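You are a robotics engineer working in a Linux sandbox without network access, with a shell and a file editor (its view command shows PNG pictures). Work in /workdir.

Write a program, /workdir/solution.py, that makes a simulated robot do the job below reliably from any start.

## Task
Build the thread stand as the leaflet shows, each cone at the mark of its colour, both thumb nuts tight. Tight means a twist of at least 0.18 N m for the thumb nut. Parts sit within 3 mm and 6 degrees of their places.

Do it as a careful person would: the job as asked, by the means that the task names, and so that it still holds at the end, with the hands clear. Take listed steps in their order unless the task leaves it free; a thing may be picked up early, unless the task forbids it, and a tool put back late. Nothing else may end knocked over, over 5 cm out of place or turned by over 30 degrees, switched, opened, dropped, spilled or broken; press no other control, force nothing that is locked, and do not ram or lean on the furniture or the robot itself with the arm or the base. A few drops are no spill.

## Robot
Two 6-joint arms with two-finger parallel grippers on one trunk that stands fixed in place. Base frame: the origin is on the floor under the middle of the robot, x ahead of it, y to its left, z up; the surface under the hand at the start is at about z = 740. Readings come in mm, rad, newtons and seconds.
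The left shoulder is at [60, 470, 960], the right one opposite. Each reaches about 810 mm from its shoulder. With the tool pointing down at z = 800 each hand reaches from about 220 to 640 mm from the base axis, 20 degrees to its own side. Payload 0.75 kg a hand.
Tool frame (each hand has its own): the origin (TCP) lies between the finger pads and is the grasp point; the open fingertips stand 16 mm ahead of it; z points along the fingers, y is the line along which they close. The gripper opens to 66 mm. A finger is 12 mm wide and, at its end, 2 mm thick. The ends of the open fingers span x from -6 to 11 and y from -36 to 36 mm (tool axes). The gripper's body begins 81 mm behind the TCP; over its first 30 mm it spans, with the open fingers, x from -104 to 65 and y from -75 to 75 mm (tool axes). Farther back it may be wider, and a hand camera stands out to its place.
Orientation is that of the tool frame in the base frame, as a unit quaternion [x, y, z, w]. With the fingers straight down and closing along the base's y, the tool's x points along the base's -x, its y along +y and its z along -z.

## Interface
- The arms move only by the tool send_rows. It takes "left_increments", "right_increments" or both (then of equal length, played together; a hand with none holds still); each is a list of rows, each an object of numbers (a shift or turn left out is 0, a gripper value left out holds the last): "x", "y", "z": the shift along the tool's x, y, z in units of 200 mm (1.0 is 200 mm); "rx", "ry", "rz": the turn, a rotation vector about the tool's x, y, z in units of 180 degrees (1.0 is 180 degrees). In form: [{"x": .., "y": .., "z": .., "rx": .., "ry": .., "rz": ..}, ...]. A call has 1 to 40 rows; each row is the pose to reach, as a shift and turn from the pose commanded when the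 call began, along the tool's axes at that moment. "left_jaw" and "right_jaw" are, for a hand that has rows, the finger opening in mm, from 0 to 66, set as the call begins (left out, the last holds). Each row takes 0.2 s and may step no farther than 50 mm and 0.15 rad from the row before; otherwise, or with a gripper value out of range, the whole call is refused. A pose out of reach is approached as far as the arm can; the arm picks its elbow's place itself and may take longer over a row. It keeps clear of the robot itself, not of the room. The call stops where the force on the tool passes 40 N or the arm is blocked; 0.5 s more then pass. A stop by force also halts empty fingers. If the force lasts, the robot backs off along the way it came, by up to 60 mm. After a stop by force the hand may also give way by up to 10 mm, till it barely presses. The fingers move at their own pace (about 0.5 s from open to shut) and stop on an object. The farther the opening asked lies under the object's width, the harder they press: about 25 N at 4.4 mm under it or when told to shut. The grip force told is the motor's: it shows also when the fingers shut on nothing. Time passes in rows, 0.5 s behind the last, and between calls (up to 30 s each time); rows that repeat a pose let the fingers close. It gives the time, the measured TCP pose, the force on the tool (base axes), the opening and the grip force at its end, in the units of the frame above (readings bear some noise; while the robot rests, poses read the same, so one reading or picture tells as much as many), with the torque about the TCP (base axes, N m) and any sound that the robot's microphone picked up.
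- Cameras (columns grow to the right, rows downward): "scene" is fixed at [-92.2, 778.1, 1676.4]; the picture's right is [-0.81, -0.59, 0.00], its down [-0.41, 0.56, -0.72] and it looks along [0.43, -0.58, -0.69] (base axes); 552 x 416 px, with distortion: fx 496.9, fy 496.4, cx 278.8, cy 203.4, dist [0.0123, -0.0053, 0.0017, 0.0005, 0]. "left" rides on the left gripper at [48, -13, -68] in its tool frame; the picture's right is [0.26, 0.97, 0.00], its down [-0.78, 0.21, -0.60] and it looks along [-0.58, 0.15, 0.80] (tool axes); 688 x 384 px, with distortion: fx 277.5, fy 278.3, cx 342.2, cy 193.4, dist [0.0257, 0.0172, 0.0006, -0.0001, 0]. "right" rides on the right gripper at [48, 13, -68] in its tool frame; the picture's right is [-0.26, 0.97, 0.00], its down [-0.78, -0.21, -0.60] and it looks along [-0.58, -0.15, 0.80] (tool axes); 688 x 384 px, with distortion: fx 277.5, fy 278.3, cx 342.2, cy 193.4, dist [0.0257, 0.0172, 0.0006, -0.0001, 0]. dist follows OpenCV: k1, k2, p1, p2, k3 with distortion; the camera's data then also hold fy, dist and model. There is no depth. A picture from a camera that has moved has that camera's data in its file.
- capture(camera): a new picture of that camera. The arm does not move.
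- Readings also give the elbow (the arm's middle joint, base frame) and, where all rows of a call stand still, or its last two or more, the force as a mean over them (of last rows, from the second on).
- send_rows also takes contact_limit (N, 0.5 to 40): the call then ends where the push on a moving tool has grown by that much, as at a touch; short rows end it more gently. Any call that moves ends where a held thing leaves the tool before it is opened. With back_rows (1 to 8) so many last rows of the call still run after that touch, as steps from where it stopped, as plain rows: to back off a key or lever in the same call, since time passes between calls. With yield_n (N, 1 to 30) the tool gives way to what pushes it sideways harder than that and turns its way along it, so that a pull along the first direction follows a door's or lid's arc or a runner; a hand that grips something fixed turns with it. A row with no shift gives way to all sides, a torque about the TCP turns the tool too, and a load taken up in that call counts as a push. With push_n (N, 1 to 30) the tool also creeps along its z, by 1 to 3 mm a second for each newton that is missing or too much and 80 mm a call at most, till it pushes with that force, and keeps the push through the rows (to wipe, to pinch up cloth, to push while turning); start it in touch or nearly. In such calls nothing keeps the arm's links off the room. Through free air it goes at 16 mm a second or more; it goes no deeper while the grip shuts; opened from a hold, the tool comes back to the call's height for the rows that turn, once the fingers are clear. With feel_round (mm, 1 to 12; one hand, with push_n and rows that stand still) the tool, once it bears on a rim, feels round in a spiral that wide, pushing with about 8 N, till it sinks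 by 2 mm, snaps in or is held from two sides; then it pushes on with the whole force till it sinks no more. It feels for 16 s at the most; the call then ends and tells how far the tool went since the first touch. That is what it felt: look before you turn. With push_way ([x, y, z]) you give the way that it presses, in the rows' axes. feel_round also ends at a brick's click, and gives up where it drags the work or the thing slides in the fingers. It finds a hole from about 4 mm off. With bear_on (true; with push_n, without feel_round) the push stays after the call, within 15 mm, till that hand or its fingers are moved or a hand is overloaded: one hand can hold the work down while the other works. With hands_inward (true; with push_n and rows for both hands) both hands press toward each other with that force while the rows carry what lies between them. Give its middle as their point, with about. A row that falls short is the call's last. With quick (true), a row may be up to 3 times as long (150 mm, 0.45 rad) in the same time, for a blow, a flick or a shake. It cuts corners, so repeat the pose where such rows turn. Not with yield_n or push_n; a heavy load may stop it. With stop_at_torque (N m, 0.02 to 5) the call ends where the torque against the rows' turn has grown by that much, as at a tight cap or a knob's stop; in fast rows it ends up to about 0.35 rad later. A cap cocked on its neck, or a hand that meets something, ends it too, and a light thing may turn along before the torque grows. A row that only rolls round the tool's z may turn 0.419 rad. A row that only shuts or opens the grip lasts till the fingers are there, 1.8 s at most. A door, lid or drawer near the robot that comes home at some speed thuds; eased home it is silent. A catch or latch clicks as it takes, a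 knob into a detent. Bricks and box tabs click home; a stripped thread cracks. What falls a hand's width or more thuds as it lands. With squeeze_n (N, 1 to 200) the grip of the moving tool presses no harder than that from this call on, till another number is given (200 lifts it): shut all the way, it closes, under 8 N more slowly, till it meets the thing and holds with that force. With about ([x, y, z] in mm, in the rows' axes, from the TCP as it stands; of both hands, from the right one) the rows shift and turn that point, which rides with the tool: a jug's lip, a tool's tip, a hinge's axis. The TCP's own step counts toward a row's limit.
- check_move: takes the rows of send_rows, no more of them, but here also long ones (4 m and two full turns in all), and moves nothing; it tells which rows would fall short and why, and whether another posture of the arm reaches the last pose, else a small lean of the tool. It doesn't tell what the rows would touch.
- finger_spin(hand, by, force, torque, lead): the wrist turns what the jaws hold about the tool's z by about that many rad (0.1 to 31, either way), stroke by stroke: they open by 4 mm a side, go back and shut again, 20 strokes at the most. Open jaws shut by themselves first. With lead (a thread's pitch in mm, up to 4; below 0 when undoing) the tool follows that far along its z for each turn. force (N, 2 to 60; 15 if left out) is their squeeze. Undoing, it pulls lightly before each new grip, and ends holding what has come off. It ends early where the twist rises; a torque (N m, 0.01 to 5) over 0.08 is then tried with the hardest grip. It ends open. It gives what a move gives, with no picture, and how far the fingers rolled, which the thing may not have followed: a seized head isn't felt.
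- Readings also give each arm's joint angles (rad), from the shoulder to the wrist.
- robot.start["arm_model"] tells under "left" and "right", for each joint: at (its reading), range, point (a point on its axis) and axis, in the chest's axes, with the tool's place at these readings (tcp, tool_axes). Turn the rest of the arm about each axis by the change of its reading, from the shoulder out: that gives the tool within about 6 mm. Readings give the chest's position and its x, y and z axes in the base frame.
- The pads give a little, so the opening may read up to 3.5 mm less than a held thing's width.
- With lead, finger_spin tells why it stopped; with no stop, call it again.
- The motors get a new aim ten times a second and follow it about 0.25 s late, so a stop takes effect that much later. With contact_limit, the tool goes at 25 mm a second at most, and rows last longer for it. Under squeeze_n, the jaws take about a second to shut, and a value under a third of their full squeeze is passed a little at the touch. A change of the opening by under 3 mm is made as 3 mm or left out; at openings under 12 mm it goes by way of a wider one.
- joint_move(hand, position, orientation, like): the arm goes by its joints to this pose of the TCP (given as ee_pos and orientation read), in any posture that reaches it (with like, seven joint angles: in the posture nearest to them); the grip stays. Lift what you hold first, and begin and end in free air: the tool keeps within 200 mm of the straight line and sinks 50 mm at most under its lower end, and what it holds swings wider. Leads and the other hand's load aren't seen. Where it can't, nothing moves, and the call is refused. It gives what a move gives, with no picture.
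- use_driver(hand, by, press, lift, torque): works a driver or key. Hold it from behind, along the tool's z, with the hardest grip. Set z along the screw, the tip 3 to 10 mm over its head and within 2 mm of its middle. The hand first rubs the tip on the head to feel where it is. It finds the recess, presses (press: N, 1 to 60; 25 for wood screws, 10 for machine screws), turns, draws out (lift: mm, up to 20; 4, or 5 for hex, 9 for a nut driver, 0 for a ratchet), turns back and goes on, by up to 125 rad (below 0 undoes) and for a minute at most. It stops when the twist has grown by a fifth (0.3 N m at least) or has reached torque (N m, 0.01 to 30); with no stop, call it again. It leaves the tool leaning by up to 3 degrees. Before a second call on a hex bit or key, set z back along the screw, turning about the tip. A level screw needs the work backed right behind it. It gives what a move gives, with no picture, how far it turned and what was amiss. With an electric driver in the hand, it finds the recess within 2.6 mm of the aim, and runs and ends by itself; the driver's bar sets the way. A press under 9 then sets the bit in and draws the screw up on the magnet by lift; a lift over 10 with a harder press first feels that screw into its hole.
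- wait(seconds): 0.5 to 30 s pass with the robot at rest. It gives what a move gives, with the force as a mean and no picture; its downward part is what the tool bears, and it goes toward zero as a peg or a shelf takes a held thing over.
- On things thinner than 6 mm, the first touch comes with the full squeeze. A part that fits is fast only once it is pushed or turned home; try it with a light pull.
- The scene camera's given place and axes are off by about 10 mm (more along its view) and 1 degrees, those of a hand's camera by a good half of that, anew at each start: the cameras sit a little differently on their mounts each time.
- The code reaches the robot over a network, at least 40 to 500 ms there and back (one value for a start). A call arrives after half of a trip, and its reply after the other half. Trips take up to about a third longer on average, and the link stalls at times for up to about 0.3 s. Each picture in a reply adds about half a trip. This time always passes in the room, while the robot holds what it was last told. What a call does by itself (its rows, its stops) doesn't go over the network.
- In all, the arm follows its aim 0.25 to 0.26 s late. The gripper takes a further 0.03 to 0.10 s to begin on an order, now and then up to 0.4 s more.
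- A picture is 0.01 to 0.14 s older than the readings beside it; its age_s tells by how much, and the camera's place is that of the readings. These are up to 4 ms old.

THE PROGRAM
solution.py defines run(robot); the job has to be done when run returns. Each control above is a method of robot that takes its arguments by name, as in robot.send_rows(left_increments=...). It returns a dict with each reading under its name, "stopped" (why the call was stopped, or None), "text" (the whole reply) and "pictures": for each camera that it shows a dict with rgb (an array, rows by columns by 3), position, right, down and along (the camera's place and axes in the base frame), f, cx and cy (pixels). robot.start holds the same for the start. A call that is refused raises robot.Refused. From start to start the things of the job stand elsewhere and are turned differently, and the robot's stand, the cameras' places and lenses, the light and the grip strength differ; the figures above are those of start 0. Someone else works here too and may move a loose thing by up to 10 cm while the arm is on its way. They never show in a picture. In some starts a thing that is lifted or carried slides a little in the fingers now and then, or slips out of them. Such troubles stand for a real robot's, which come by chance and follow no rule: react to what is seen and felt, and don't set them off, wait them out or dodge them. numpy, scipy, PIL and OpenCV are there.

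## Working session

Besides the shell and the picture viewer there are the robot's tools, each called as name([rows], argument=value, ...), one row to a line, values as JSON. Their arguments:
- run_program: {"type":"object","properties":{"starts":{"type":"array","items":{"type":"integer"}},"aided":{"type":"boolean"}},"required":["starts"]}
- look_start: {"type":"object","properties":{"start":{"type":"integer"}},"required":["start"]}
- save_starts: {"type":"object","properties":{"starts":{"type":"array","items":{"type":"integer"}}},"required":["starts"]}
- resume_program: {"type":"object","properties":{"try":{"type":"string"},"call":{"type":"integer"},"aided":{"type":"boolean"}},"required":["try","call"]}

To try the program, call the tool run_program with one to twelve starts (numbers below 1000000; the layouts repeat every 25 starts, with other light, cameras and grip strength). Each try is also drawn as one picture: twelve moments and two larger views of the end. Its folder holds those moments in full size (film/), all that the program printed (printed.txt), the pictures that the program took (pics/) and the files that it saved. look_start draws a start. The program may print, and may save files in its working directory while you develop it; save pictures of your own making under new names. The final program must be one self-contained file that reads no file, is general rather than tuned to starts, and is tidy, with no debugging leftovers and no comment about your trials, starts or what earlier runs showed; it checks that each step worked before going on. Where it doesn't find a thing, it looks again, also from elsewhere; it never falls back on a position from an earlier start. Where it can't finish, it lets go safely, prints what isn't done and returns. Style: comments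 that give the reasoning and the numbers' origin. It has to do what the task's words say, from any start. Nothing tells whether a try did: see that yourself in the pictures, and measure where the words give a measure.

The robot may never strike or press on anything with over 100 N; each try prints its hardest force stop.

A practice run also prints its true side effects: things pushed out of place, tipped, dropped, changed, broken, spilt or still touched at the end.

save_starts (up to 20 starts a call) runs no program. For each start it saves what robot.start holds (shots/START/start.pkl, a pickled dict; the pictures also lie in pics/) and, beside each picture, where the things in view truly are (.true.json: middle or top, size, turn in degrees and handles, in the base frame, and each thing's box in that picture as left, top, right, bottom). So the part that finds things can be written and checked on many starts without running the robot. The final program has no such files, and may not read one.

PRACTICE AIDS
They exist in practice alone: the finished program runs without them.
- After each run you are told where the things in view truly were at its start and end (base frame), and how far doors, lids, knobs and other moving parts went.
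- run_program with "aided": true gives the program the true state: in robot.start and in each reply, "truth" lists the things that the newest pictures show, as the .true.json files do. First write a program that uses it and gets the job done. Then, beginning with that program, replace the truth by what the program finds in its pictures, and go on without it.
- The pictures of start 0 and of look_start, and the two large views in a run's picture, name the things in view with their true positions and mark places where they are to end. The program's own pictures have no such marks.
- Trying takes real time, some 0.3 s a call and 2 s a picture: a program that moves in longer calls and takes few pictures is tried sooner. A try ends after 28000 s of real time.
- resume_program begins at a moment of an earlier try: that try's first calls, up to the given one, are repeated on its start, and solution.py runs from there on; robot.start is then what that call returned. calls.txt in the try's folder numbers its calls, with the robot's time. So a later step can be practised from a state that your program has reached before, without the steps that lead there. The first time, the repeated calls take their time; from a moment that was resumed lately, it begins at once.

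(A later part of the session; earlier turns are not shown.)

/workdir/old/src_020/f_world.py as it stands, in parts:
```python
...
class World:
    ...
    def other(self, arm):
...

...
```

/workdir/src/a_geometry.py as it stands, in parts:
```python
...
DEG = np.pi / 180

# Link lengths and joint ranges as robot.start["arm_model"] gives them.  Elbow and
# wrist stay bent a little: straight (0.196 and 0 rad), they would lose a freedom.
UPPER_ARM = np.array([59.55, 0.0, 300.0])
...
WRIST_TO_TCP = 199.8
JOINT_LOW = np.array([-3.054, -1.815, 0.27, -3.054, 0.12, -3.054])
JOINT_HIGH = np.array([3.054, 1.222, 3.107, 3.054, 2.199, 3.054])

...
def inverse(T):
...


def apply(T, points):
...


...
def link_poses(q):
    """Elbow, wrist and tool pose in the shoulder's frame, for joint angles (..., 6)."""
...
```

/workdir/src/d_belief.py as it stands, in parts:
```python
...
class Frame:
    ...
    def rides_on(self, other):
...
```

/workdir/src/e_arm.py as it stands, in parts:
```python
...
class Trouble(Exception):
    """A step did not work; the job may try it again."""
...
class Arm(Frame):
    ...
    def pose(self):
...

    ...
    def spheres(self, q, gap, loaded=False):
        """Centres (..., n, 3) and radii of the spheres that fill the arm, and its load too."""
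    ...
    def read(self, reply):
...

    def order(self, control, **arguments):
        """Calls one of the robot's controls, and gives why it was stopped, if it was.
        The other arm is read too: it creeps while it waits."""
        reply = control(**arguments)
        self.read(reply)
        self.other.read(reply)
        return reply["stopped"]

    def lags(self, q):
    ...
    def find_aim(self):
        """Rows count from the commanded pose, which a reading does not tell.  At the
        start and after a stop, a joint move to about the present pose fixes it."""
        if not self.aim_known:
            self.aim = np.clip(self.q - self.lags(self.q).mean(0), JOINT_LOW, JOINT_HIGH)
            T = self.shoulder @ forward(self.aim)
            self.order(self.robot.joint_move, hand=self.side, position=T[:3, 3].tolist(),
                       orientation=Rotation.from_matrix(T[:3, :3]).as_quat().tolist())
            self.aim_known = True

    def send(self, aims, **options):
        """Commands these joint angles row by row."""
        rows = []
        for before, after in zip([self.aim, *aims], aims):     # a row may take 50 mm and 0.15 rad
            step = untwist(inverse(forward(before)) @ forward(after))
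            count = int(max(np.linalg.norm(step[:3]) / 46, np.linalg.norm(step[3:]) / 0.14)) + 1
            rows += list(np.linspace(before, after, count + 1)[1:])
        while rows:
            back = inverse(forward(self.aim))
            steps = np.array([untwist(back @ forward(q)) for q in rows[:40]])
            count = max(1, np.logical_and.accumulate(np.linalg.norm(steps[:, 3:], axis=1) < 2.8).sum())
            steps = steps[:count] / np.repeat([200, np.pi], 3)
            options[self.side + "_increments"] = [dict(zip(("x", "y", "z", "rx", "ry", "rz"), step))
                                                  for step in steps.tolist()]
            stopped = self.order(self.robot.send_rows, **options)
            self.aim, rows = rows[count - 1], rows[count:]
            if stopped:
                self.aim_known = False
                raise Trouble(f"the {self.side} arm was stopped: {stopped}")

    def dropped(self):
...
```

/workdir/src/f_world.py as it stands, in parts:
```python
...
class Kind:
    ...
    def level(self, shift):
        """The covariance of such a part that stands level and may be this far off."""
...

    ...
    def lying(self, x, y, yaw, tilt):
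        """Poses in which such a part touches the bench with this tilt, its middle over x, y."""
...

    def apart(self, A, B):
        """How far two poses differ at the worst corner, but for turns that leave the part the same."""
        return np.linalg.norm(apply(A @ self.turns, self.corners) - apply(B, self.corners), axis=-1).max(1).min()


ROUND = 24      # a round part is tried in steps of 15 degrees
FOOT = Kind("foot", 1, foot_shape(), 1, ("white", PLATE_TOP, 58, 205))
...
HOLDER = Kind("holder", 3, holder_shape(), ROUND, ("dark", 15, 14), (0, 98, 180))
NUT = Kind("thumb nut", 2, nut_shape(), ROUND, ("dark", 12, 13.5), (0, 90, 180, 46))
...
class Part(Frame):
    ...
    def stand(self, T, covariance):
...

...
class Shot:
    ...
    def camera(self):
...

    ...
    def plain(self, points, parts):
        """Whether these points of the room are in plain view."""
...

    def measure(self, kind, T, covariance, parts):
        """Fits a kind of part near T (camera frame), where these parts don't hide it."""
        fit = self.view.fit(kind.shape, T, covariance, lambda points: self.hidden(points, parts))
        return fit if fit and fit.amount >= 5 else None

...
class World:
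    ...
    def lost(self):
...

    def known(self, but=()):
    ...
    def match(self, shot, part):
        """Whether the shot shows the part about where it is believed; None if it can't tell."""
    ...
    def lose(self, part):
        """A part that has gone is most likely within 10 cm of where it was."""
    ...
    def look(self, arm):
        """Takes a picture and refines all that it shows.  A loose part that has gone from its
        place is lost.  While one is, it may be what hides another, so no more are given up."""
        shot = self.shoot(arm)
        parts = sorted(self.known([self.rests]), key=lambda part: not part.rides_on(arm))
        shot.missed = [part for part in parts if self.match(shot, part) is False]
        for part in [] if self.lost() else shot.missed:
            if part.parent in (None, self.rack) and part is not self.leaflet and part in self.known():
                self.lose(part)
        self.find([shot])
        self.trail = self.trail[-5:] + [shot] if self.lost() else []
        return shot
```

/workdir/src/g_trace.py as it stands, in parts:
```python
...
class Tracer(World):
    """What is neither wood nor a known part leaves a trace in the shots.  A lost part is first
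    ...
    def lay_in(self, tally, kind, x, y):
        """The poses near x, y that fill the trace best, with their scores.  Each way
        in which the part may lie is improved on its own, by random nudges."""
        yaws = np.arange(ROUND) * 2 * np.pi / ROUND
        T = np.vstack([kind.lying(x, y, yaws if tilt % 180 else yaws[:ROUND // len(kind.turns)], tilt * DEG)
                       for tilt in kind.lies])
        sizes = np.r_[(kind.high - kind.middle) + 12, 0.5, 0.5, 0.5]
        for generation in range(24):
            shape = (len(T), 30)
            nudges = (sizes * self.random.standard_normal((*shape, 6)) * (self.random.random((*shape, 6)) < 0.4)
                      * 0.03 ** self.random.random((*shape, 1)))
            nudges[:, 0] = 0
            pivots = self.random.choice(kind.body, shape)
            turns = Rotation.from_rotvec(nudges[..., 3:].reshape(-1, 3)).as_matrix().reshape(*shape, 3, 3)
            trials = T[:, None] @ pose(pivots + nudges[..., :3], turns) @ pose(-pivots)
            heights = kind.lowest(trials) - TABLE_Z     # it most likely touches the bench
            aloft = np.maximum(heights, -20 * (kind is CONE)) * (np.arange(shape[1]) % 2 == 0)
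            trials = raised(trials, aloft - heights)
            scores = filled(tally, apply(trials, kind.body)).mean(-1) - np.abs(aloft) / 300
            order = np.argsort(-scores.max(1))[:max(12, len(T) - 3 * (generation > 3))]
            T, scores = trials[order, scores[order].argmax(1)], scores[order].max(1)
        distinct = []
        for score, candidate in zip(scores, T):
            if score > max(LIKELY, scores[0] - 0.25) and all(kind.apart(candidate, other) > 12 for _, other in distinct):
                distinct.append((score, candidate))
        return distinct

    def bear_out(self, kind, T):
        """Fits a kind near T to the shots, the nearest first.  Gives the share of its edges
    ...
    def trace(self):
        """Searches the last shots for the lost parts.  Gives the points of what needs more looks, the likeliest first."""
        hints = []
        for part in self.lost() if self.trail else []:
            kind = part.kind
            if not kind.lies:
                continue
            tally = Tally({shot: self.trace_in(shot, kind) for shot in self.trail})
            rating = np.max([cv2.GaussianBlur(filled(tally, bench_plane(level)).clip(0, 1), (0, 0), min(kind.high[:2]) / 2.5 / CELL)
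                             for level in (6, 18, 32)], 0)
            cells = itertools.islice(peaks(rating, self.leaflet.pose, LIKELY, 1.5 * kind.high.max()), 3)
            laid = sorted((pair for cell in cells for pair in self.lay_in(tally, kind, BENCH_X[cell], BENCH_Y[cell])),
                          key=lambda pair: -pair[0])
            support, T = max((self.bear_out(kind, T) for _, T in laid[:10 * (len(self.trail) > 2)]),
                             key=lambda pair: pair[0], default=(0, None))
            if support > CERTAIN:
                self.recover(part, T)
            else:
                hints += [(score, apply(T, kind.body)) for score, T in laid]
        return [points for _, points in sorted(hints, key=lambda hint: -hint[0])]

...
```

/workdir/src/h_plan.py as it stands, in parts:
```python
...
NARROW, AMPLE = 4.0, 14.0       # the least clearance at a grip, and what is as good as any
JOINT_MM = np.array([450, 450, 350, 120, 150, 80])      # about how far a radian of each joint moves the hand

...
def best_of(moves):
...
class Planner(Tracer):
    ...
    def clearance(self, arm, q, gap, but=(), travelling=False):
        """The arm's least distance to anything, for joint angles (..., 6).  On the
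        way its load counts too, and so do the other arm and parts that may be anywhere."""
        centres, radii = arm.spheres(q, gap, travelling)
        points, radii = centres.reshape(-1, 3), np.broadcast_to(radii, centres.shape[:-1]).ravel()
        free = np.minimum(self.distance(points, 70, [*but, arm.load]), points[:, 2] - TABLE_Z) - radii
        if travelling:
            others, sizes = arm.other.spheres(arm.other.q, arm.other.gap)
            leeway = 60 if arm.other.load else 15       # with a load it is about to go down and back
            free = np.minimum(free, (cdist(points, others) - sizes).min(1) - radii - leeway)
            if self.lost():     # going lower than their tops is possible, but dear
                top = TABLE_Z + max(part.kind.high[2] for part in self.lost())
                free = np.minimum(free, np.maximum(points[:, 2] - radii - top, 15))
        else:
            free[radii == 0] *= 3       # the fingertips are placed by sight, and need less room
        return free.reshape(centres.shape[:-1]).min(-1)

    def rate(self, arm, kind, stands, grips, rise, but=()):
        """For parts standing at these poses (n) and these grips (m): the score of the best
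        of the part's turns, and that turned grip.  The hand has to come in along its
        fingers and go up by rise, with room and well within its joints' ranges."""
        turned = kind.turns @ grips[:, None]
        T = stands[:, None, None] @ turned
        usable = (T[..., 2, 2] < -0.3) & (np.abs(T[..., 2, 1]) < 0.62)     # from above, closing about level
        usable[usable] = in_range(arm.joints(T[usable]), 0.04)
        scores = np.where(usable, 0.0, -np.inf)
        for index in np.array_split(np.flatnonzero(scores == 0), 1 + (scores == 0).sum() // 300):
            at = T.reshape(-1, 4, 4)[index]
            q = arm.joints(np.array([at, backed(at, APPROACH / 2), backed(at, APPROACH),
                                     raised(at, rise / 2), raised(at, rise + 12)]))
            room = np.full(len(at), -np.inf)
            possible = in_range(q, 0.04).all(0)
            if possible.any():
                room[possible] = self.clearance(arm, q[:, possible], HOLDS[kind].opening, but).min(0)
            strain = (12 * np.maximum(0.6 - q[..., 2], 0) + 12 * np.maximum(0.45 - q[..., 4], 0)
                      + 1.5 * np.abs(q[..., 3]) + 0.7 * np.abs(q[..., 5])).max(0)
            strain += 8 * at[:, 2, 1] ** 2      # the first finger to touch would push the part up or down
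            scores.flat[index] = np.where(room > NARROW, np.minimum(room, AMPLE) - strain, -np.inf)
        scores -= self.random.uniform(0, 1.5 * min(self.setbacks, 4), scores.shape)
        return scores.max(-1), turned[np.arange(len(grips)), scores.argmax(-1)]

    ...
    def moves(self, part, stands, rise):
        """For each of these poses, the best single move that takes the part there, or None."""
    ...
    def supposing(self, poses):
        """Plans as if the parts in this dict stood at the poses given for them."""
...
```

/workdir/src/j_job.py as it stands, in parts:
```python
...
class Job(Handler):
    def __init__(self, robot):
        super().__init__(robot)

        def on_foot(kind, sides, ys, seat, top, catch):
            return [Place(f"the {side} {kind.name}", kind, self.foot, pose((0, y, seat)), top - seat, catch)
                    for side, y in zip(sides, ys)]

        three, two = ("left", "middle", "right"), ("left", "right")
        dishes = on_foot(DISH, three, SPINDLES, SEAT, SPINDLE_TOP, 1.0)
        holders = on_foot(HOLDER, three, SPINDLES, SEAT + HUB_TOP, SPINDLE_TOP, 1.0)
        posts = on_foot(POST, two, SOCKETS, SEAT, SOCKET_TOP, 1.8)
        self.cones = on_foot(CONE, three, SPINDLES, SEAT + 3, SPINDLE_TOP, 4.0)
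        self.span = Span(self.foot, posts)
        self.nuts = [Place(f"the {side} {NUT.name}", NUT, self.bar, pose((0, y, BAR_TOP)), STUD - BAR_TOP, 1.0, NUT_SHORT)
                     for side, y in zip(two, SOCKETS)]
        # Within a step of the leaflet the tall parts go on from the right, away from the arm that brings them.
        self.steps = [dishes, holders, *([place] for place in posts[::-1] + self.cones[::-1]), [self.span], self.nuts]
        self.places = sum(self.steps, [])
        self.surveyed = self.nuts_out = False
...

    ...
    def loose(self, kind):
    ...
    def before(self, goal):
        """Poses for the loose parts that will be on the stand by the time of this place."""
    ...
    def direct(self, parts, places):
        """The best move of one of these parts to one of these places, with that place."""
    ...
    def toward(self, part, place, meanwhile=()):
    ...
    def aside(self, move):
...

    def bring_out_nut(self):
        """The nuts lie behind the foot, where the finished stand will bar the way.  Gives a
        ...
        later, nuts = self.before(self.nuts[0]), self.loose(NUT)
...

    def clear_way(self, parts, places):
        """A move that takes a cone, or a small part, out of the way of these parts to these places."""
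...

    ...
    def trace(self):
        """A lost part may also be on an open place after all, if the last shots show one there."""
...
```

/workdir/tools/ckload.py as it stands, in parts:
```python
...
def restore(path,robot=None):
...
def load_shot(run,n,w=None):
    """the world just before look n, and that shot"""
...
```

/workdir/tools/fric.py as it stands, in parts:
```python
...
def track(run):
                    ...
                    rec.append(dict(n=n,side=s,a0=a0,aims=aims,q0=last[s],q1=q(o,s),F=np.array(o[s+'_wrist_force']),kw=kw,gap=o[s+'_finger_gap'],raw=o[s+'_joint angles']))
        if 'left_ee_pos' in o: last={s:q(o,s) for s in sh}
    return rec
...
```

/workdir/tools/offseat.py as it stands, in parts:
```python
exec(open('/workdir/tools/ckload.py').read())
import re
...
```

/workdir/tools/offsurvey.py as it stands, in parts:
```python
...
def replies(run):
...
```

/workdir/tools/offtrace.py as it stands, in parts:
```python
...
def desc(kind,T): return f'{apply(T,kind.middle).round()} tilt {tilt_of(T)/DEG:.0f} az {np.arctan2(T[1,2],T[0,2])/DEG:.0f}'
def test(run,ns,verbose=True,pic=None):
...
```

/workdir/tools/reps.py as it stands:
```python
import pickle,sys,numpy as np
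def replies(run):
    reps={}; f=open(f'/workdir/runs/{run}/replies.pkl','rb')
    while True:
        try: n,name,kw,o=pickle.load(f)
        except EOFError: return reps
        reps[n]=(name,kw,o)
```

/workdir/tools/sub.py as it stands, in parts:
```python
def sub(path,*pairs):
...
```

```bash
cd /workdir; cat > /tmp/t4.py <<'E'
exec(open('/workdir/tools/ckload.py').read())
reps=replies('022_start10')
for n in (319,320,321,322,325):
    name,kw,o=reps[n]; print(n,name,len(kw.get('left_increments',[])),o.get('time_s'),o.get('left_ee_pos'),o.get('left_joint angles') or o.get('left_joints'))
w=restore('/workdir/runs/022_start10/lk/0321.pkl'); print(w.left.q,w.left.aim)
print(reps[320][2]['text'])
reps=replies('022_start15'); print(reps[341][2]['text'])
w=restore('/workdir/runs/022_start15/lk/0343.pkl'); print(w.left.q,w.left.aim); c,r=w.left.spheres(w.left.q,34); k=np.argsort(np.hypot(c[:,0],c[:,1])-r)[:5]; print(c[k].round(),r[k]); print(link_poses(w.left.q)[1]+w.left.shoulder[:3,3])
# nearest approach to the body in all looks of 022
out=[]
for run in sorted(glob.glob('/workdir/runs/022_start*')):
    reps=replies(os.path.basename(run)); w=restore(sorted(glob.glob(run+'/lk/*'))[0])
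    for n,(name,kw,o) in reps.items():
        if name!='send_rows': continue
        a=w.left if 'left_increments' in kw else w.right; a.read(o); c,r=a.spheres(a.q,a.gap); d=np.hypot(c[:,0],c[:,1])-r; k=d.argmin(); out.append((d[k].round(),run[-7:],n,a.side,c[k].round(),r[k],a.q[0].round(2)))
out.sort(key=lambda t:t[0])
for t in out[:14]: print(t)
out.sort(key=lambda t:-abs(t[-1]))
for t in out[:10]: print(t)
E
OMP_NUM_THREADS=1 python3 /tmp/t4.py
```

```text
319 capture 0 None None None
320 send_rows 25 772.8 [427.7, -133.0, 956.0] [0.901, 1.141, 0.0, 0.204, 0.49, 1.178, -0.74]
321 capture 0 None None None
322 send_rows 0 778.1 [427.6, -134.0, 967.0] [0.901, 1.08, 0.0, 0.298, 0.501, 1.126, -0.764]
325 send_rows 3 783.2 [425.2, -140.0, 963.5] [0.908, 1.093, 0.0, 0.297, 0.517, 1.103, -0.78]
[-0.9   1.15  0.2  -0.49  1.18  0.74] [-0.9   1.05  0.3  -0.51  1.12  0.77]
time_s: 772.8
left_ee_pos: [427.7, -133.0, 956.0]
left_orientation: [0.662, 0.646, -0.265, 0.274]
left_wrist_force: [0.3, 0.0, -1.9]
left_wrist_torque: [0.11, 0.03, -0.02]
left_finger_gap: 15.7
left_gripper_force: 20.4
left_joint angles: [0.901, 1.141, 0.0, 0.204, 0.49, 1.178, -0.74]
left_elbow: [245.0, 237.0, 1031.1]
right_ee_pos: [255.7, -397.7, 1042.6]
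right_orientation: [0.012, 0.999, 0.002, 0.051]
right_wrist_force: [1.0, 0.6, 0.0]
right_wrist_torque: [0.0, -0.06, 0.0]
right_finger_gap: 44.2
right_gripper_force: 0.1
right_joint angles: [0.387, -0.565, 0.0, 2.15, -0.035, 1.461, 0.412]
right_elbow: [-42.0, -512.1, 1245.0]
left joints allow a turn about the tool's z of: [2.269, -3.84]
chest position: [-0.0, -0.0, 959.9]
chest axes: [[1.0, 0.0, 0.0], [0.0, 1.0, 0.0], [0.0, 0.0, 1.0]]
time_s: 639.5
left_ee_pos: [111.5, 351.9, 1023.6]
left_orientation: [0.135, 0.965, -0.023, 0.223]
left_wrist_force: [0.1, -2.6, 2.7]
left_wrist_torque: [0.0, 0.03, -0.01]
left_finger_gap: 34.3
left_gripper_force: 0.1
left_joint angles: [1.901, -0.897, 0.0, 2.436, -0.452, 1.637, 1.599]
left_elbow: [123.9, 657.2, 1194.0]
left hand out of reach, approached as far as the arm can: row 20 (row 20: the arm would meet the robot's body; short by 9.0 mm and 0.017 rad)
right_ee_pos: [251.5, -401.7, 1041.0]
right_orientation: [-0.025, 0.999, -0.011, 0.047]
right_wrist_force: [1.7, -0.1, 1.1]
right_wrist_torque: [0.04, -0.03, 0.03]
right_finger_gap: 65.8
right_gripper_force: 0.0
right_joint angles: [0.398, -0.574, 0.0, 2.161, -0.054, 1.477, 0.349]
right_elbow: [-44.0, -513.9, 1244.1]
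left joints allow a turn about the tool's z of: [4.538, -1.396]
chest position: [-0.0, -0.1, 960.0]
chest axes: [[1.0, 0.0, 0.0], [0.0, 1.0, 0.0], [0.0, 0.0, 1.0]]
[-1.91 -0.9   2.44  0.45  1.64 -1.61] [-2.06 -0.97  2.45  0.46  1.75 -1.7 ]
[[  71.  314. 1102.]
 [  58.  317. 1096.]
 [  82.  321. 1093.]
 [  62.  326. 1083.]
 [  88.  322. 1081.]] [19.  19.  15.  15.  13.5]
[  25.81  373.43 1202.95]
(np.float64(56.0), 'start17', 407, 'right', array([  88.,  -22., 1137.]), np.float64(35.0), np.float64(1.51))
(np.float64(60.0), 'start16', 426, 'right', array([  94.,  -15., 1121.]), np.float64(35.0), np.float64(1.47))
(np.float64(62.0), 'start14', 473, 'right', array([  94.,  -24., 1130.]), np.float64(35.0), np.float64(1.5))
(np.float64(63.0), 'start10', 453, 'right', array([  95.,  -22., 1130.]), np.float64(35.0), np.float64(1.48))
(np.float64(90.0), 'start26', 553, 'right', array([ 124.,  -19., 1163.]), np.float64(35.0), np.float64(1.43))
(np.float64(114.0), 'start19', 421, 'right', array([ 100., -110., 1131.]), np.float64(35.0), np.float64(1.45))
(np.float64(116.0), '_start4', 622, 'right', array([ 127.,  -83., 1136.]), np.float64(35.0), np.float64(1.4))
(np.float64(122.0), '_start3', 371, 'left', array([ 124.,   59., 1030.]), np.float64(15.0), np.float64(-1.39))
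(np.float64(127.0), 'start15', 490, 'left', array([ 126.,   63., 1026.]), np.float64(14.0), np.float64(-1.31))
(np.float64(130.0), 'start17', 435, 'left', array([ 116.,  118., 1136.]), np.float64(35.0), np.float64(-1.42))
(np.float64(131.0), 'start18', 415, 'left', array([ 100.,  133., 1189.]), np.float64(35.0), np.float64(-1.45))
(np.float64(132.0), 'start18', 414, 'left', array([ 101.,  133., 1189.]), np.float64(35.0), np.float64(-1.44))
(np.float64(140.0), 'start27', 315, 'right', array([ 146.,  -95., 1112.]), np.float64(35.0), np.float64(1.32))
(np.float64(141.0), 'start27', 314, 'right', array([ 148.,  -97., 1113.]), np.float64(35.0), np.float64(1.31))
(np.float64(301.0), 'start15', 342, 'left', array([  78.,  306., 1093.]), np.float64(15.0), np.float64(-1.91))
(np.float64(363.0), 'start26', 524, 'left', array([  97.,  370., 1080.]), np.float64(19.0), np.float64(-1.91))
(np.float64(303.0), 'start15', 341, 'left', array([  71.,  314., 1102.]), np.float64(19.0), np.float64(-1.9))
(np.float64(361.0), 'start26', 525, 'left', array([ 106.,  360., 1072.]), np.float64(15.0), np.float64(-1.87))
(np.float64(284.0), 'start17', 379, 'left', array([ 102.,  281., 1088.]), np.float64(15.0), np.float64(-1.74))
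(np.float64(287.0), 'start17', 378, 'left', array([  94.,  291., 1095.]), np.float64(19.0), np.float64(-1.73))
(np.float64(239.0), 'start15', 482, 'left', array([  74.,  257., 1151.]), np.float64(28.0), np.float64(-1.61))
(np.float64(168.0), 'start19', 476, 'left', array([  83.,  185., 1125.]), np.float64(35.0), np.float64(-1.53))
(np.float64(56.0), 'start17', 407, 'right', array([  88.,  -22., 1137.]), np.float64(35.0), np.float64(1.51))
(np.float64(335.0), 'start16', 397, 'left', array([ 116.,  330., 1126.]), np.float64(15.0), np.float64(-1.51))
```

```bash
cd /workdir; awk '/#357 /,/#384 /' runs/022_start15/log.txt | cut -c1-250 | head -60
```

```text
  #357 t662 l look cpu 0.9: cone*[76/21][-0.5  1.2  0. ][ 0.6 -0.   0. ]
== checkpoint 357
#357 t662 PUT the right cone at [398.  56. 759.]
  #358 t670 l travel [ 399.   56. 1004.] miss [ 10.1  -11.49   1.22] cpu 0.4 dur 7.9
  #359 t670 l look cpu 0.9: cone*[75/22]
   #360 t673 l glide z124.0 miss [  4.42 -14.36  -6.1 ] rot [ 0.85  0.56 -0.05] F [ 3.5 -4.6 -0.2] g46.9 lag [  3 117 -91   0  36 -23] 
      trim asked [  9.9 -17.5   0.    0.   49.5   0. ] got [27.9 -0.1  3.8 -1.9 75.5  6.7]
      trim asked [-16.8   0.  -32.5   0.    0.    0. ] got [-18.3   0.1 -99.8   1.2  10.2   0.4]
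      trim asked [-0.4 38.1  0.   0.  46.4  0. ] got [-1.8 76.3 -1.1 -1.  79.4 -2.1]
      trim asked [  2.8 -17.1 -33.    0.    0.    0. ] got [  22.7    0.5 -106.2   -1.2    4.2    3.9]
      trim asked [-21.3  20.    0.    0.   56.2   0. ] got [-23.   57.2  -0.5   1.8  86.1  -3.7]
      trim asked [  2.7 -13.5 -32.8   0.    0.    0. ] got [  22.5    2.1 -110.3   -1.     8.9    0.4]
      trim asked [-20.9  22.5   0.    0.   51.1   0. ] got [-19.9  62.3  -2.6  -2.5  83.5   4.9]
      trim asked [  1.8 -11.8 -34.6   0.    0.    0. ] got [  16.3    8.6 -118.8    1.2    9.4   -2.3]
   #369 t684 TAP beside [16.47 -6.74] ended [ 14.32  -2.95 -29.37] F [-2.5  4.6  3.4]
  #370 t684 l look cpu 1.6: cone*[69/21][-6.7  5.8  0.1][ 2.7  3.  -0. ]
   FAILED [16.47 -6.74  7.5   2.92]
   #371 t688 l glide z124.0 miss [ 10.23 -11.71   1.58] rot [ 0.09 -0.77  0.57] F [-1.2  1.5 -1.8] g46.9 lag [   7  176 -276   -2  126  -17] 
  #372 t688 l look cpu 1.5: cone*[72/21][ 1.9 -1.6  0.3][-0.3 -0.4  0. ]
   #373 send_rows: None ['left hand out of reach, approached as far as the arm can: row 1 (row 1: the arm is stretched; short by 11.0 mm and 0.035 rad)']
   #373 t691 l glide z124.0 miss [ 21.58 -13.45   9.68] rot [-0.09 14.77 -0.68] F [-1.2  2.  -1.4] g46.9 lag [   41   668 -1166   -45   807    46] 
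   #374 send_rows: None ['left hand out of reach, approached as far as the arm can: row 4 (row 4: joint 5 at its end (1 is at the shoulder); short by 7.0 mm and 0.052 rad)']
      trim asked [-16.9   0.    0.    0.   74.8   0. ] got [ -0.8 -30.4 130.8  20.5 406.7  -0.4]
#374 t692 SETBACK row 1 steps farther than a row can; nothing moved
== checkpoint 374
#374 t692 PUT the right cone at [398.  56. 759.]
   #375 send_rows: None ['left hand out of reach, approached as far as the arm can: row 1 (row 1: joint 5 at its end (1 is at the shoulder); short by 48.0 mm and 0.052 rad)']
  #375 t693 l travel [ 398.   57. 1004.] miss [-15.82  39.27 -13.64] cpu 0.3 dur 1.2
  #376 t693 l look cpu 1.6: foot[76/17] cone*[88/21][  6.1 -12.6   1.1][-6.7 -3.4  0.2]
   #377 send_rows: None ['left hand out of reach, approached as far as the arm can: row 1 (row 1: joint 5 at its end (1 is at the shoulder); short by 16.0 mm and 0.122 rad)']
   #377 t696 l glide z124.0 miss [-66.74  96.66  26.11] rot [ -2.61  36.13 -16.17] F [-1.5  1.3 -2.7] g46.9 lag [ -24  537 -856  108 1008 -317] 
   #378 send_rows: stopped in row 10 (left hand): the held thing left the tool; the commanded pose is now the measured one ['stopped in row 10 (left hand): the held thing left the tool; the commanded pose is now the measured one']
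#378 t699 SETBACK the left arm was stopped: stopped in row 10 (left hand): the held thing left the tool; the commanded pose is now the measured one
   LOSE cone
   #380 t701 l jaw (66.0,) -> 65.9 f0.0 F [ 3.1 -3.8 -1.3]
== checkpoint 380
  #380 t701 trace cpu 0.0 hints []
  #381 t708 l travel [559. 263. 996.] miss [ 4.22  7.66 10.43] cpu 0.2 dur 6.9
  #382 t708 l look cpu 0.3: foot[74/25] leafl[97/7][-3.3  0.2  0. ][0.  0.  0.1]
  #382 t708 trace cpu 0.4 hints []
  #383 t715 l travel [ 250.  560. 1060.] miss [-0.32 -3.58 -1.09] cpu 0.4 dur 7.6
  #383 t715 trace cpu 0.4 hints []
  #384 t721 l travel [495. 198. 958.] miss [-3.78 -2.34  6.81] cpu 0.3 dur 5.8
```

```bash
cd /workdir; cat tools/sub.py; cat > /tmp/e.py <<'E'
exec(open('/workdir/tools/sub.py').read())
sub('src/a_geometry.py',
('''# Link lengths and joint ranges as robot.start["arm_model"] gives them.  Elbow and
# wrist stay bent a little: straight (0.196 and 0 rad), they would lose a freedom.''',
'''# Link lengths and joint ranges as robot.start["arm_model"] gives them.  The arm stays before the trunk,
# and elbow and wrist stay bent a little: straight (0.196 and 0 rad), they would lose a freedom.'''),
('JOINT_LOW = np.array([-3.054,','JOINT_LOW = np.array([-1.6,'),
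('JOINT_HIGH = np.array([3.054,','JOINT_HIGH = np.array([1.6,'))
sub('src/e_arm.py',
('''        """Calls one of the robot's controls, and gives why it was stopped, if it was.
        The other arm is read too: it creeps while it waits."""
        reply = control(**arguments)
        self.read(reply)
        self.other.read(reply)
        return reply["stopped"]
''','''        """Calls one of the robot's controls.  The other arm is read too: it creeps while it waits."""
        self.aim_known = False      # unless the call runs to its end
        reply = control(**arguments)
        self.read(reply)
        self.other.read(reply)
        if reply["stopped"] or "out of reach" in reply["text"]:
            raise Trouble(f"the {self.side} arm fell short: {reply['stopped'] or 'out of reach'}")
        self.aim_known = True
'''),
('''orientation=Rotation.from_matrix(T[:3, :3]).as_quat().tolist())
            self.aim_known = True
''','''orientation=Rotation.from_matrix(T[:3, :3]).as_quat().tolist())
'''),
('''            stopped = self.order(self.robot.send_rows, **options)
            self.aim, rows = rows[count - 1], rows[count:]
            if stopped:
                self.aim_known = False
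                raise Trouble(f"the {self.side} arm was stopped: {stopped}")
''','''            self.order(self.robot.send_rows, **options)
            self.aim, rows = rows[count - 1], rows[count:]
'''))
sub('src/h_plan.py',
('''JOINT_MM = np.array(''','''TRUNK_X = 130.0         # nearer than this to the line of the shoulders, a hand may meet the robot
JOINT_MM = np.array('''),
('''            if self.lost():     # going lower''','''            free[radii == 0] = np.minimum(free, points[:, 0] - TRUNK_X)[radii == 0]
            if self.lost():     # going lower'''),
('''            strain = (12 * np.maximum(0.6 - q[..., 2], 0) + 12''','''            # At 0.75 rad the elbow has 23 mm of reach left, for a load that slides or a part that moves.
            strain = (20 * np.maximum(0.75 - q[..., 2], 0) + 12'''))
sub('src/f_world.py',
('''    def measure(self, kind, T, covariance, parts):''','''    def would_show(self, part, others):
        """Whether a part would be plain to see: near, and hardly hidden by others, whose outlines are not exact."""
        points = apply(part.pose, part.kind.body)
        points = points[self.plain(points, []) & (np.linalg.norm(points - self.camera[:3, 3], axis=1) < 400)]
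        return len(points) > 12 and self.plain(points, others).mean() > 0.7

    def measure(self, kind, T, covariance, parts):'''),
('''            if part.parent in (None, self.rack) and part is not self.leaflet and part in self.known():
                self.lose(part)''','''            if (part.parent in (None, self.rack) and part is not self.leaflet and part in self.known()
                    and shot.would_show(part, self.known([part]))):
                self.lose(part)'''),
('''    def apart(self, A, B):''','''    def restings(self, x, y):
        """All the poses in which such a part may come to rest with its middle over x, y."""
        yaws = np.arange(ROUND) * 2 * np.pi / ROUND
        return np.vstack([self.lying(x, y, yaws if tilt % 180 else yaws[:ROUND // len(self.turns)], tilt * DEG)
                          for tilt in self.lies])

    def apart(self, A, B):'''))
sub('src/g_trace.py',
('''        yaws = np.arange(ROUND) * 2 * np.pi / ROUND
        T = np.vstack([kind.lying(x, y, yaws if tilt % 180 else yaws[:ROUND // len(kind.turns)], tilt * DEG)
                       for tilt in kind.lies])
        sizes = np.r_''','''        T = kind.restings(x, y)
        sizes = np.r_'''),
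('''            support, T = max((self.bear_out(kind, T) for _, T in laid[:10 * (len(self.trail) > 2)]),
                             key=lambda pair: pair[0], default=(0, None))
''','''            poses = [T for _, T in laid[:10]]
            if poses and kind in (HOLDER, NUT):     # so stout that a trace hardly tells how they lie
                poses += list(kind.restings(*apply(poses[0], kind.middle)[:2]))
            support, T = max((self.bear_out(kind, T) for T in poses if len(self.trail) > 2),
                             key=lambda pair: pair[0], default=(0, None))
'''))
sub('src/j_job.py',
(('''    def bring_out_nut(self):''','''    def clear_way('''),'''    def behind(self, T):
        """Whether a pose is behind the foot, or within a hand's width of that."""
        x, y, _ = (inverse(self.foot.pose) @ T)[:3, 3]
        return x > 0 and abs(y) < FOOT.high[1] + 75

    def bring_out_nut(self):
        """The nuts lie behind the foot, where the finished stand will bar the way.  Gives a move that takes
        one out of there, to where it can later go straight to a stud: the left one, unless that has its nut."""
        later = self.before(self.nuts[0])
        nuts = [nut for nut in self.loose(NUT) if self.behind(nut.pose)]
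        with self.supposing(later):
            served = self.direct([nut for nut in self.loose(NUT) if nut not in nuts], self.nuts[:1])
        for place in self.nuts[::-1] if served else self.nuts:
            move = best_of(move for nut in nuts for move in self.toward(nut, place, later) if not self.behind(move.goal))
            if move:
                return self.aside(move)
        return None

'''),
('''*([place] for place in posts[::-1] + self.cones[::-1]), [self.span], self.nuts]''','''*([place] for place in [*posts[::-1], *self.cones[::-1], self.span, *self.nuts])]'''))
E
python3 /tmp/e.py; grep -n "def bring_out_nut" -B6 -A18 src/j_job.py | tail -8
```

```text
def sub(path,*pairs):
    path='/workdir/'+path; s=open(path).read()
    for a,b in pairs:
        if isinstance(a,tuple):
            assert s.count(a[0])==1,(path,a[0],s.count(a[0])); i=s.index(a[0]); j=s.index(a[1],i) if a[1] else len(s); s=s[:i]+b+s[j:]
        else:
            assert s.count(a)==1,(path,a,s.count(a)); s=s.replace(a,b)
    open(path,'w').write(s)
125-        return None
126-
127-    def clear_way(self, parts, places):
128-        """A move that takes a cone, or a small part, out of the way of these parts to these places."""
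129-        options = []
130-        for other in self.loose(CONE) + self.loose(NUT) + self.loose(HOLDER):
131-            with self.without(other):
132-                if other in parts or not self.direct(parts, places):
```

```bash
cd /workdir; cat > /tmp/t5.py <<'E'
exec(open('/workdir/tools/ckload.py').read())
import re
for run in sorted(glob.glob('/workdir/runs/022_start*'))+sorted(glob.glob('/workdir/runs/021_start*'))+sorted(glob.glob('/workdir/runs/020_start*')):
    r=os.path.basename(run); L=open(run+'/log.txt').read().split('\n')
    for i,l in enumerate(L):
        if 'MISSLOST' in l:
            n=int(re.search(r'#(\d+)',l)[1])
            try: w,sh=load_shot(r,n)
            except Exception as e: print(r,n,'cannot load',e); continue
            parts = sorted(w.known([w.rests]), key=lambda part: not part.rides_on(sh.arm))
            for p in [p for p in parts if w.match(sh,p) is False and p.parent in (None,w.rack) and p is not w.leaflet]:
                pts=apply(p.pose,p.kind.body); d=np.linalg.norm(pts-sh.camera[:3,3],axis=1); a=sh.plain(pts,[]); b=sh.plain(pts,w.known([p]))
                print(r,n,p.kind.name,'dist %.0f shown %d plain %d'%(d.min(),a.sum(),b.sum()),sh.would_show(p,w.known([p])),'MOVED' if 'moved' in L[i+1] else '')
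E
OMP_NUM_THREADS=1 python3 /tmp/t5.py
```

```text
022_start10 42 holder dist 260 shown 70 plain 3 False 
022_start10 105 dish dist 120 shown 61 plain 61 True MOVED
022_start10 151 holder dist 276 shown 70 plain 10 False 
022_start13 63 holder dist 546 shown 70 plain 37 False 
022_start15 51 holder dist 327 shown 70 plain 2 False 
022_start17 742 thumb nut dist 99 shown 70 plain 70 True MOVED
022_start18 26 dish dist 123 shown 69 plain 69 True MOVED
022_start26 97 holder dist 250 shown 70 plain 5 False 
022_start27 160 holder dist 120 shown 70 plain 70 True MOVED
022_start4 153 thumb nut dist 341 shown 70 plain 12 False 
022_start4 348 thumb nut dist 338 shown 70 plain 70 True 
022_start4 427 thumb nut dist 349 shown 70 plain 70 True 
022_start4 469 cone dist 370 shown 70 plain 1 False 
021_start10 80 holder dist 318 shown 25 plain 5 False 
021_start10 104 dish dist 83 shown 56 plain 56 True MOVED
021_start10 540 cone dist 113 shown 28 plain 28 True 
021_start10 550 cone dist 106 shown 55 plain 55 True MOVED
021_start10 579 cone dist 98 shown 63 plain 63 True MOVED
021_start4 122 thumb nut dist 344 shown 70 plain 17 False 
021_start4 735 bar dist 120 shown 51 plain 51 True 
021_start4 783 bar dist 134 shown 39 plain 36 True Traceback (most recent call last):
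  File "/tmp/t5.py", line 11, in <module>
    for p in [p for p in parts if w.match(sh,p) is False and p.parent in (None,w.rack) and p is not w.leaflet]:
                                  ~~~~~~~^^^^^^
  File "<string>", line 297, in match
  File "<string>", line 314, in catch_up
AttributeError: 'Arm' object has no attribute 'pinch'
```

```bash
cd /workdir; cat > /tmp/t6.py <<'E'
__name__='x'
exec(open('/workdir/tools/offtrace.py').read())
import re
for r in ['022_start4','022_start17','022_start10','022_start26','022_start13']:
    L=open(f'/workdir/runs/{r}/log.txt').read().split('\n'); looks=[]
    for l in L:
        m=re.match(r'  #(\d+) t\d+ . look',l)
        if m: looks.append(int(m[1]))
        if 'LOSE' in l: looks=[]
        if 'RECOVER' in l and ('nut' in l or 'holder' in l):
            print(r,l); ns=looks[1:][-6:]
            test(r,ns,verbose=False)
E
OMP_NUM_THREADS=1 python3 /tmp/t6.py 2>&1 | cut -c1-200 | grep -E "RECOVER|FOUND|Error|error"
```

```text
022_start4 #181 t417 RECOVER thumb nut belief [ 574. -119.  753.] tilt 97 truth [578.0, -122.0, 749.0] tilt 0
181 13.0s hints [] FOUND [ 576. -116.  749.] tilt 0 az 43
022_start4 #360 t852 RECOVER thumb nut belief [ 398. -183.  749.] tilt 178 truth [400.0, -187.0, 749.0] tilt 180
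022_start4 #449 t1080 RECOVER thumb nut belief [ 286. -272.  749.] tilt 0 truth [288.0, -276.0, 749.0] tilt 0
022_start17 #747 t1342 RECOVER thumb nut belief [599.  27. 749.] tilt 0 truth [603.0, 24.0, 749.0] tilt 0
022_start10 #69 t178 RECOVER holder belief [598.  75. 757.] tilt 0 truth [607.0, 77.0, 757.0] tilt 0
69 10.2s hints [] FOUND [599.  75. 757.] tilt 0 az 6
022_start10 #172 t428 RECOVER holder belief [599.  76. 757.] tilt 0 truth [607.0, 77.0, 757.0] tilt 0
172 10.0s hints [] FOUND [599.  75. 757.] tilt 0 az -32
022_start26 #168 t360 RECOVER holder belief [605. 101. 757.] tilt 0 truth [610.0, 98.0, 757.0] tilt 0
166 8.8s hints [] FOUND [605. 101. 757.] tilt 0 az 62
022_start13 #127 t586 RECOVER holder belief [716. 409. 757.] tilt 0 truth [712.0, 416.0, 757.0] tilt 0
125 10.2s hints [] FOUND [716. 410. 757.] tilt 0 az 46
```

```bash
cd /workdir; cat > /tmp/t6.py <<'E'
__name__='x'
exec(open('/workdir/tools/offtrace.py').read())
import re
for r in ['022_start4','022_start17']:
    L=open(f'/workdir/runs/{r}/log.txt').read().split('\n'); looks=[]
    for l in L:
        m=re.match(r'  #(\d+) t\d+ . look',l)
        if m: looks.append(int(m[1]))
        if 'RECOVER' in l and ('nut' in l or 'holder' in l):
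            print(r,l); w,sh=load_shot(r,looks[-1])
            for p in w.known([w.rests]): w.match(sh,p)
            w.trail=w.trail[-5:]+[sh]; part=w.lost()[0]
            res=[]; _b=Tracer.bear_out
            def bear(s,kind,T):
                x=_b(s,kind,T); res.append((round(x[0],2),desc(kind,x[1]))); return x
            Tracer.bear_out=bear; w.trace(); Tracer.bear_out=_b
            for x in sorted(res)[::-1][:6]: print('   ',x)
E
OMP_NUM_THREADS=1 python3 /tmp/t6.py 2>&1 | cut -c1-200
cat > /tmp/t7.py <<'E'
exec(open('/workdir/tools/ckload.py').read())
import re
for r in sys.argv[1:]:
    L=open(f'/workdir/runs/{r}/log.txt').read().split('\n')
    ck=None; hold=0
    for l in L:
        if l.startswith('== checkpoint'): 
            ck=int(l.split()[-1])
            if hold==3: break
        if 'SEATED' in l and 'holder True' in l: hold+=1
    w=restore(f'/workdir/runs/{r}/ck/{ck:04d}.pkl'); w.setbacks=0; t=time.time()
    s=f'{r} foot {w.foot.pose[:2,3].round()}'
    for k in range(4):
        f=w.bring_out_nut()
        if not f: break
        m=f[0]; s+=f' | {m.part.pose[:2,3].round()}->{m.goal[:2,3].round()} {m.arm.side[0]} {m.score:.1f}'; m.part.stand(m.goal,NUT.level(1))
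    with w.supposing(w.before(w.nuts[0])):
        nuts=w.loose(NUT); a=w.direct(nuts,w.nuts[:1]); b=w.direct([n for n in nuts if not a or n is not a[0].part],w.nuts[1:])
    print(s,'=> left',a and round(a[0].score,1),'right',b and round(b[0].score,1),'%.0fs'%(time.time()-t),flush=True)
E
(OMP_NUM_THREADS=1 python3 /tmp/t7.py 022_start{3,4,10,13,14,15} > /tmp/o1 2>&1 &  OMP_NUM_THREADS=1 python3 /tmp/t7.py 022_start{16,17,18,19,26,27} > /tmp/o2 2>&1; wait); cat /tmp/o1 /tmp/o2
```

```text
022_start4 #181 t417 RECOVER thumb nut belief [ 574. -119.  753.] tilt 97 truth [578.0, -122.0, 749.0] tilt 0
    (np.float64(0.88), '[ 575. -116.  750.] tilt 1 az 74')
    (np.float64(0.8), '[ 575. -117.  751.] tilt 10 az 144')
    (np.float64(0.78), '[ 575. -117.  751.] tilt 12 az 157')
    (np.float64(0.69), '[ 575. -118.  750.] tilt 16 az 103')
    (np.float64(0.66), '[ 575. -118.  750.] tilt 17 az 83')
    (np.float64(0.66), '[ 575. -117.  755.] tilt 171 az 89')
022_start4 #360 t852 RECOVER thumb nut belief [ 398. -183.  749.] tilt 178 truth [400.0, -187.0, 749.0] tilt 180
    (np.float64(0.81), '[ 398. -183.  749.] tilt 178 az 109')
    (np.float64(0.81), '[ 398. -183.  749.] tilt 178 az 104')
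    (np.float64(0.57), '[ 398. -182.  744.] tilt 7 az -2')
    (np.float64(0.57), '[ 398. -182.  744.] tilt 6 az -2')
    (np.float64(0.56), '[ 400. -183.  746.] tilt 48 az 170')
    (np.float64(0.55), '[ 398. -181.  745.] tilt 38 az -92')
022_start4 #449 t1080 RECOVER thumb nut belief [ 286. -272.  749.] tilt 0 truth [288.0, -276.0, 749.0] tilt 0
    (np.float64(0.82), '[ 286. -272.  749.] tilt 3 az -9')
    (np.float64(0.81), '[ 286. -272.  749.] tilt 3 az -61')
    (np.float64(0.81), '[ 286. -272.  749.] tilt 1 az -86')
    (np.float64(0.81), '[ 286. -272.  749.] tilt 1 az -59')
    (np.float64(0.81), '[ 285. -273.  749.] tilt 2 az 21')
    (np.float64(0.78), '[ 285. -272.  749.] tilt 5 az -20')
022_start17 #747 t1342 RECOVER thumb nut belief [599.  27. 749.] tilt 0 truth [603.0, 24.0, 749.0] tilt 0
    (np.float64(0.89), '[599.  27. 750.] tilt 1 az -9')
    (np.float64(0.87), '[599.  27. 750.] tilt 0 az -2')
    (np.float64(0.8), '[598.  27. 750.] tilt 8 az -22')
    (np.float64(0.61), '[598.  25. 750.] tilt 41 az 67')
    (np.float64(0.6), '[598.  25. 750.] tilt 42 az 66')
    (np.float64(0.59), '[599.  26. 752.] tilt 171 az 56')
022_start3 foot [430. 155.] | [568.  44.]->[331. -92.] l 9.6 | [563. -44.]->[ 597. -188.] r 10.0 => left 12.0 right 11.9 44s
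022_start4 foot [422.  73.] | [526. -66.]->[254. -86.] r 10.2 => left 12.6 right 12.5 11s
022_start10 foot [428.  59.] | [546. -86.]->[268. -83.] r 9.3 | [529. -23.]->[ 565. -227.] r 10.8 => left 13.0 right 12.9 44s
022_start13 foot [448. 159.] | [571. -86.]->[363.   0.] r 11.0 | [579. -15.]->[ 623. -148.] r 9.0 => left 12.6 right 11.8 44s
022_start14 foot [430.  69.] | [ 582. -140.]->[347. -26.] r 10.9 | [562. -59.]->[ 544. -207.] r 11.3 => left 13.0 right 13.0 39s
022_start15 foot [399. 167.] | [516.  39.]->[322. -72.] l 10.6 | [513. -15.]->[ 568. -126.] r 11.4 => left 12.9 right 11.8 55s
022_start16 foot [427.  80.] | [ 584. -124.]->[327. -72.] r 9.1 | [594. -12.]->[ 583. -223.] r 7.0 => left 12.9 right 12.9 39s
022_start17 foot [425.  57.] | [594. -94.]->[345.  11.] r 9.9 | [565. -42.]->[ 623. -247.] r 9.3 => left 12.0 right 12.9 42s
022_start18 foot [432. 150.] | [580.  60.]->[299. -81.] l 9.3 | [596. -27.]->[ 614. -166.] r 8.6 => left 12.9 right 11.8 35s
022_start19 foot [448.  59.] | [ 571. -128.]->[ 283. -108.] r 9.8 | [568. -72.]->[ 520. -231.] r 10.7 => left 11.9 right 12.9 40s
022_start26 foot [443. 105.] | [545.  -8.]->[ 349. -131.] l 7.8 => left 10.8 right 12.8 16s
022_start27 foot [433. 114.] | [558. -61.]->[353. -69.] r 10.0 | [566.  75.]->[ 286. -135.] l 10.4 => left 11.8 right 11.2 42s
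```

```bash
cd /workdir; cat > /tmp/e.py <<'E'
exec(open('/workdir/tools/sub.py').read())
sub('src/j_job.py',
(('''    def behind(self, T):''','''    def bring_out_nut('''),'''    def behind(self, T):
        return (inverse(self.foot.pose) @ T)[0, 3] > FOOT.high[0]

'''))
E
python3 /tmp/e.py; (OMP_NUM_THREADS=1 python3 /tmp/t7.py 022_start{3,4,10,13,14,15} > /tmp/o1 2>&1 &  OMP_NUM_THREADS=1 python3 /tmp/t7.py 022_start{16,17,18,19,26,27} > /tmp/o2 2>&1; wait); cat /tmp/o1 /tmp/o2; sed -n 120,156p runs/022_start14/log.txt | cut -c1-200 | grep -v trim; sed -n 62,90p runs/022_start26/log.txt | cut -c1-200
```

```text
022_start3 foot [430. 155.] | [568.  44.]->[331. -92.] l 9.6 | [563. -44.]->[477. -91.] r 9.0 => left 12.0 right 11.7 43s
022_start4 foot [422.  73.] | [526. -66.]->[254. -86.] r 10.2 => left 12.6 right 12.5 10s
022_start10 foot [428.  59.] | [546. -86.]->[268. -83.] r 9.3 | [529. -23.]->[ 466. -190.] r 10.5 => left 13.0 right 12.9 43s
022_start13 foot [448. 159.] | [571. -86.]->[363.   0.] r 11.0 | [579. -15.]->[ 433. -119.] l 8.1 => left 12.6 right 11.8 43s
022_start14 foot [430.  69.] | [ 582. -140.]->[347. -26.] r 10.9 | [562. -59.]->[ 501. -187.] r 11.2 => left 13.0 right 12.9 39s
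022_start15 foot [399. 167.] | [516.  39.]->[322. -72.] l 10.6 | [513. -15.]->[ 452. -103.] r 11.5 => left 12.9 right 11.8 56s
022_start16 foot [427.  80.] | [ 584. -124.]->[327. -72.] r 9.1 | [594. -12.]->[ 479. -176.] r 6.8 => left 12.9 right 12.6 38s
022_start17 foot [425.  57.] | [594. -94.]->[345.  11.] r 9.9 | [565. -42.]->[ 482. -184.] r 8.3 => left 12.0 right 12.6 41s
022_start18 foot [432. 150.] | [580.  60.]->[299. -81.] l 9.3 | [596. -27.]->[ 462. -104.] r 7.8 => left 12.9 right 11.8 34s
022_start19 foot [448.  59.] | [ 571. -128.]->[ 283. -108.] r 9.8 | [568. -72.]->[ 488. -206.] r 10.7 => left 11.9 right 12.7 39s
022_start26 foot [443. 105.] | [ 585. -210.]->[291. -61.] r 11.6 | [545.  -8.]->[ 484. -124.] r 8.0 => left 13.7 right 11.0 44s
022_start27 foot [433. 114.] | [558. -61.]->[353. -69.] r 10.0 | [566.  75.]->[ 286. -135.] l 10.4 => left 11.8 right 11.2 42s
   #116 t225 TAP beside [1.2 2.1] ended [ 2.29  3.07 -0.52] F [-2.  -2.1  4.4]
  #117 t225 r look cpu 1.0: dish*[84/22]
   FAILED [-0.47  2.43  0.6   3.41]
   #118 t228 r glide z124.0 miss [ 0.73 -0.33  1.2 ] rot [ 0.18 -0.01  0.09] F [-0.9 -0.5 -2.7] g20.8 lag [ 0 53 18 -1 -1 -3] 
  #119 t228 r look cpu 1.0: dish*[82/22]
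   #120 t231 r glide z124.0 miss [ 0.7  -0.7   0.87] rot [ 0.09 -0.11  0.11] F [ 5.   6.4 -0.3] g20.8 lag [-3 50  4  3  5  1] 
   #123 t236 TAP beside [-0.12 -0.46] ended [-0.81  1.04 -0.22] F [-3.3 -5.6  4.7]
  #124 t236 r look cpu 0.9: dish*[84/22]
   FAILED [-1.78 -0.12 -2.4   1.26]
   #125 t239 r glide z124.0 miss [0.28 0.66 1.68] rot [ 0.1  -0.21 -0.11] F [-1.1  0.1 -2.5] g20.8 lag [-1 52 18  1 -4 -7] 
  #126 t239 r look cpu 0.9: dish*[82/22]
   #127 t242 r glide z124.0 miss [-1.31 -0.08 -0.92] rot [0.12 0.05 0.1 ] F [3.1 3.1 0.8] g20.8 lag [ 3 28  8 -9  2  6] 
   #133 t251 TAP beside [-0.26  0.5 ] ended [-0.91  2.19 -0.51] F [-3.4 -4.5  2.4]
  #134 t251 r look cpu 0.9: dish*[83/22]
   FAILED [-0.59 -0.17 -1.25  1.53]
   #135 t254 r glide z124.0 miss [2.01 0.41 3.47] rot [ 0.43 -0.48  0.34] F [ 0.   0.2 -2.7] g20.8 lag [ 0 49 19 -4 -8  4] 
  #136 t254 r look cpu 1.1: dish*[82/22]
#136 t254 SETBACK the dish does not go on
   #137 t257 r glide z136.9 miss [-1.29  1.07  0.98] rot [-0.14 -0.09 -0.  ] F [-1.2 -0.2 -2.5] g20.8 lag [ 3 52 19 -2 -2  0] 
  #138 t257 r look cpu 1.0: foot[44/6][ 1.7  0.3 -0. ][-0.  -0.  -0.1] dish*[82/22]
== checkpoint 138
  #60 t146 r look cpu 0.2: foot[98/6] leafl[98/5][-0.7  0.3  0. ][-0.  -0.  -0.2]
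  #61 t149 r travel [ 463. -171.  811.] miss [1.2  0.58 0.34] cpu 0.1 dur 3.4
  #62 t149 r look cpu 0.2: foot[98/6]
   #63 t152 r glide z39.1 miss [0.61 1.23 0.25] rot [ 0.02 -0.19  0.23] F [-2.9 -1.7  0.7] g43.6 lag [ 5  4 11  0  9  6] 
  #64 t152 r look cpu 0.2: foot[71/5]
   #65 t155 r glide z27.6 miss [ 1.07  0.43 -0.22] rot [-0.42 -0.04 -0.  ] F [-2.2 -1.7  1.4] g43.6 lag [ 1  4 14  4 -1  2] 
   #66 t156 r glide z23.2 miss [ 1.19 -0.02  0.51] rot [-0.06  0.17  0.02] F [-3.1 -1.7  1.4] g43.6 lag [  0   4   9  17  -4 -16] 
   #67 t158 r jaw (0,) -> 20.8 f32.6 F [-1.2 -0.7  0.5]
   #68 t160 r glide z25.0 miss [-0.47 -0.82 -1.13] rot [ 0.31  0.21 -0.11] F [ 2.6  1.6 -2.8] g20.8 lag [-1 48 -4  2  1 -2] 
  #69 t160 r look cpu 1.4: dish*[90/24][1.7 0.1 0. ][ 0.  -0.2 -0.1]
== checkpoint 69
#69 t160 PUT the middle dish at [442. 105. 756.]
#69 t160 SETBACK the dish cannot be set down as it is held
== checkpoint 69
#69 t160 PUT the middle dish at [442. 105. 756.]
#69 t160 SETBACK the dish cannot be set down as it is held
== checkpoint 69
#69 t160 PUT a free spot at [ 552. -131.  740.]
  #70 t169 r travel [ 550. -132.  786.] miss [ 1.22 -0.79 -0.53] cpu 0.2 dur 8.7
  #71 t169 r look cpu 0.7: dish*[84/24]
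   #72 t172 r glide z4.0 miss [ 1.12  0.12 -0.47] rot [-0.2  -0.07  0.03] F [-3.2 -1.3  0.9] g20.8 lag [-5  9 10 10 10 -9] 
   #73 t174 r glide z-1.5 miss [0.87 0.2  1.25] rot [-0.   -0.38 -0.05] F [-0.8 -0.8  4.8] g20.8 lag [-3  3  1  3  2 -4] 
  #74 t174 r look cpu 0.8: dish*[88/24]
   #75 t177 r jaw (44,) -> 43.8 f0.1 F [0.8 1.5 0.1]
   #76 t180 r glide z71.1 miss [0.65 0.38 0.01] rot [-0.25  0.03  0.06] F [ 3.1  2.5 -2.1] g43.8 lag [  1  49  -6  14   1 -13] 
  #77 t180 r look cpu 0.3: foot[1.2 0.2 0. ][-0. -0.  0.] cone[1.  0.2 0. ][ 0. -0.  0.] cone[1.  0.1 0. ][ 0. -0.  0.] cone[1.  0.3 0. ][-0.  0.  0.] post [1.1 0.3 0. ][-0. -0.  0.] bar[ 1.2 -0.2 -0.
== checkpoint 77
  plan cpu 0.3 dish belief [ 552. -131.  750.] tilt 0 truth [556.0, -133.0, 750.0] tilt 0 -> the middle dish [443. 105. 756.] tilt 0
#77 t180 PICK dish at [ 552. -131.  740.] by right lean 30 score 11.9
```

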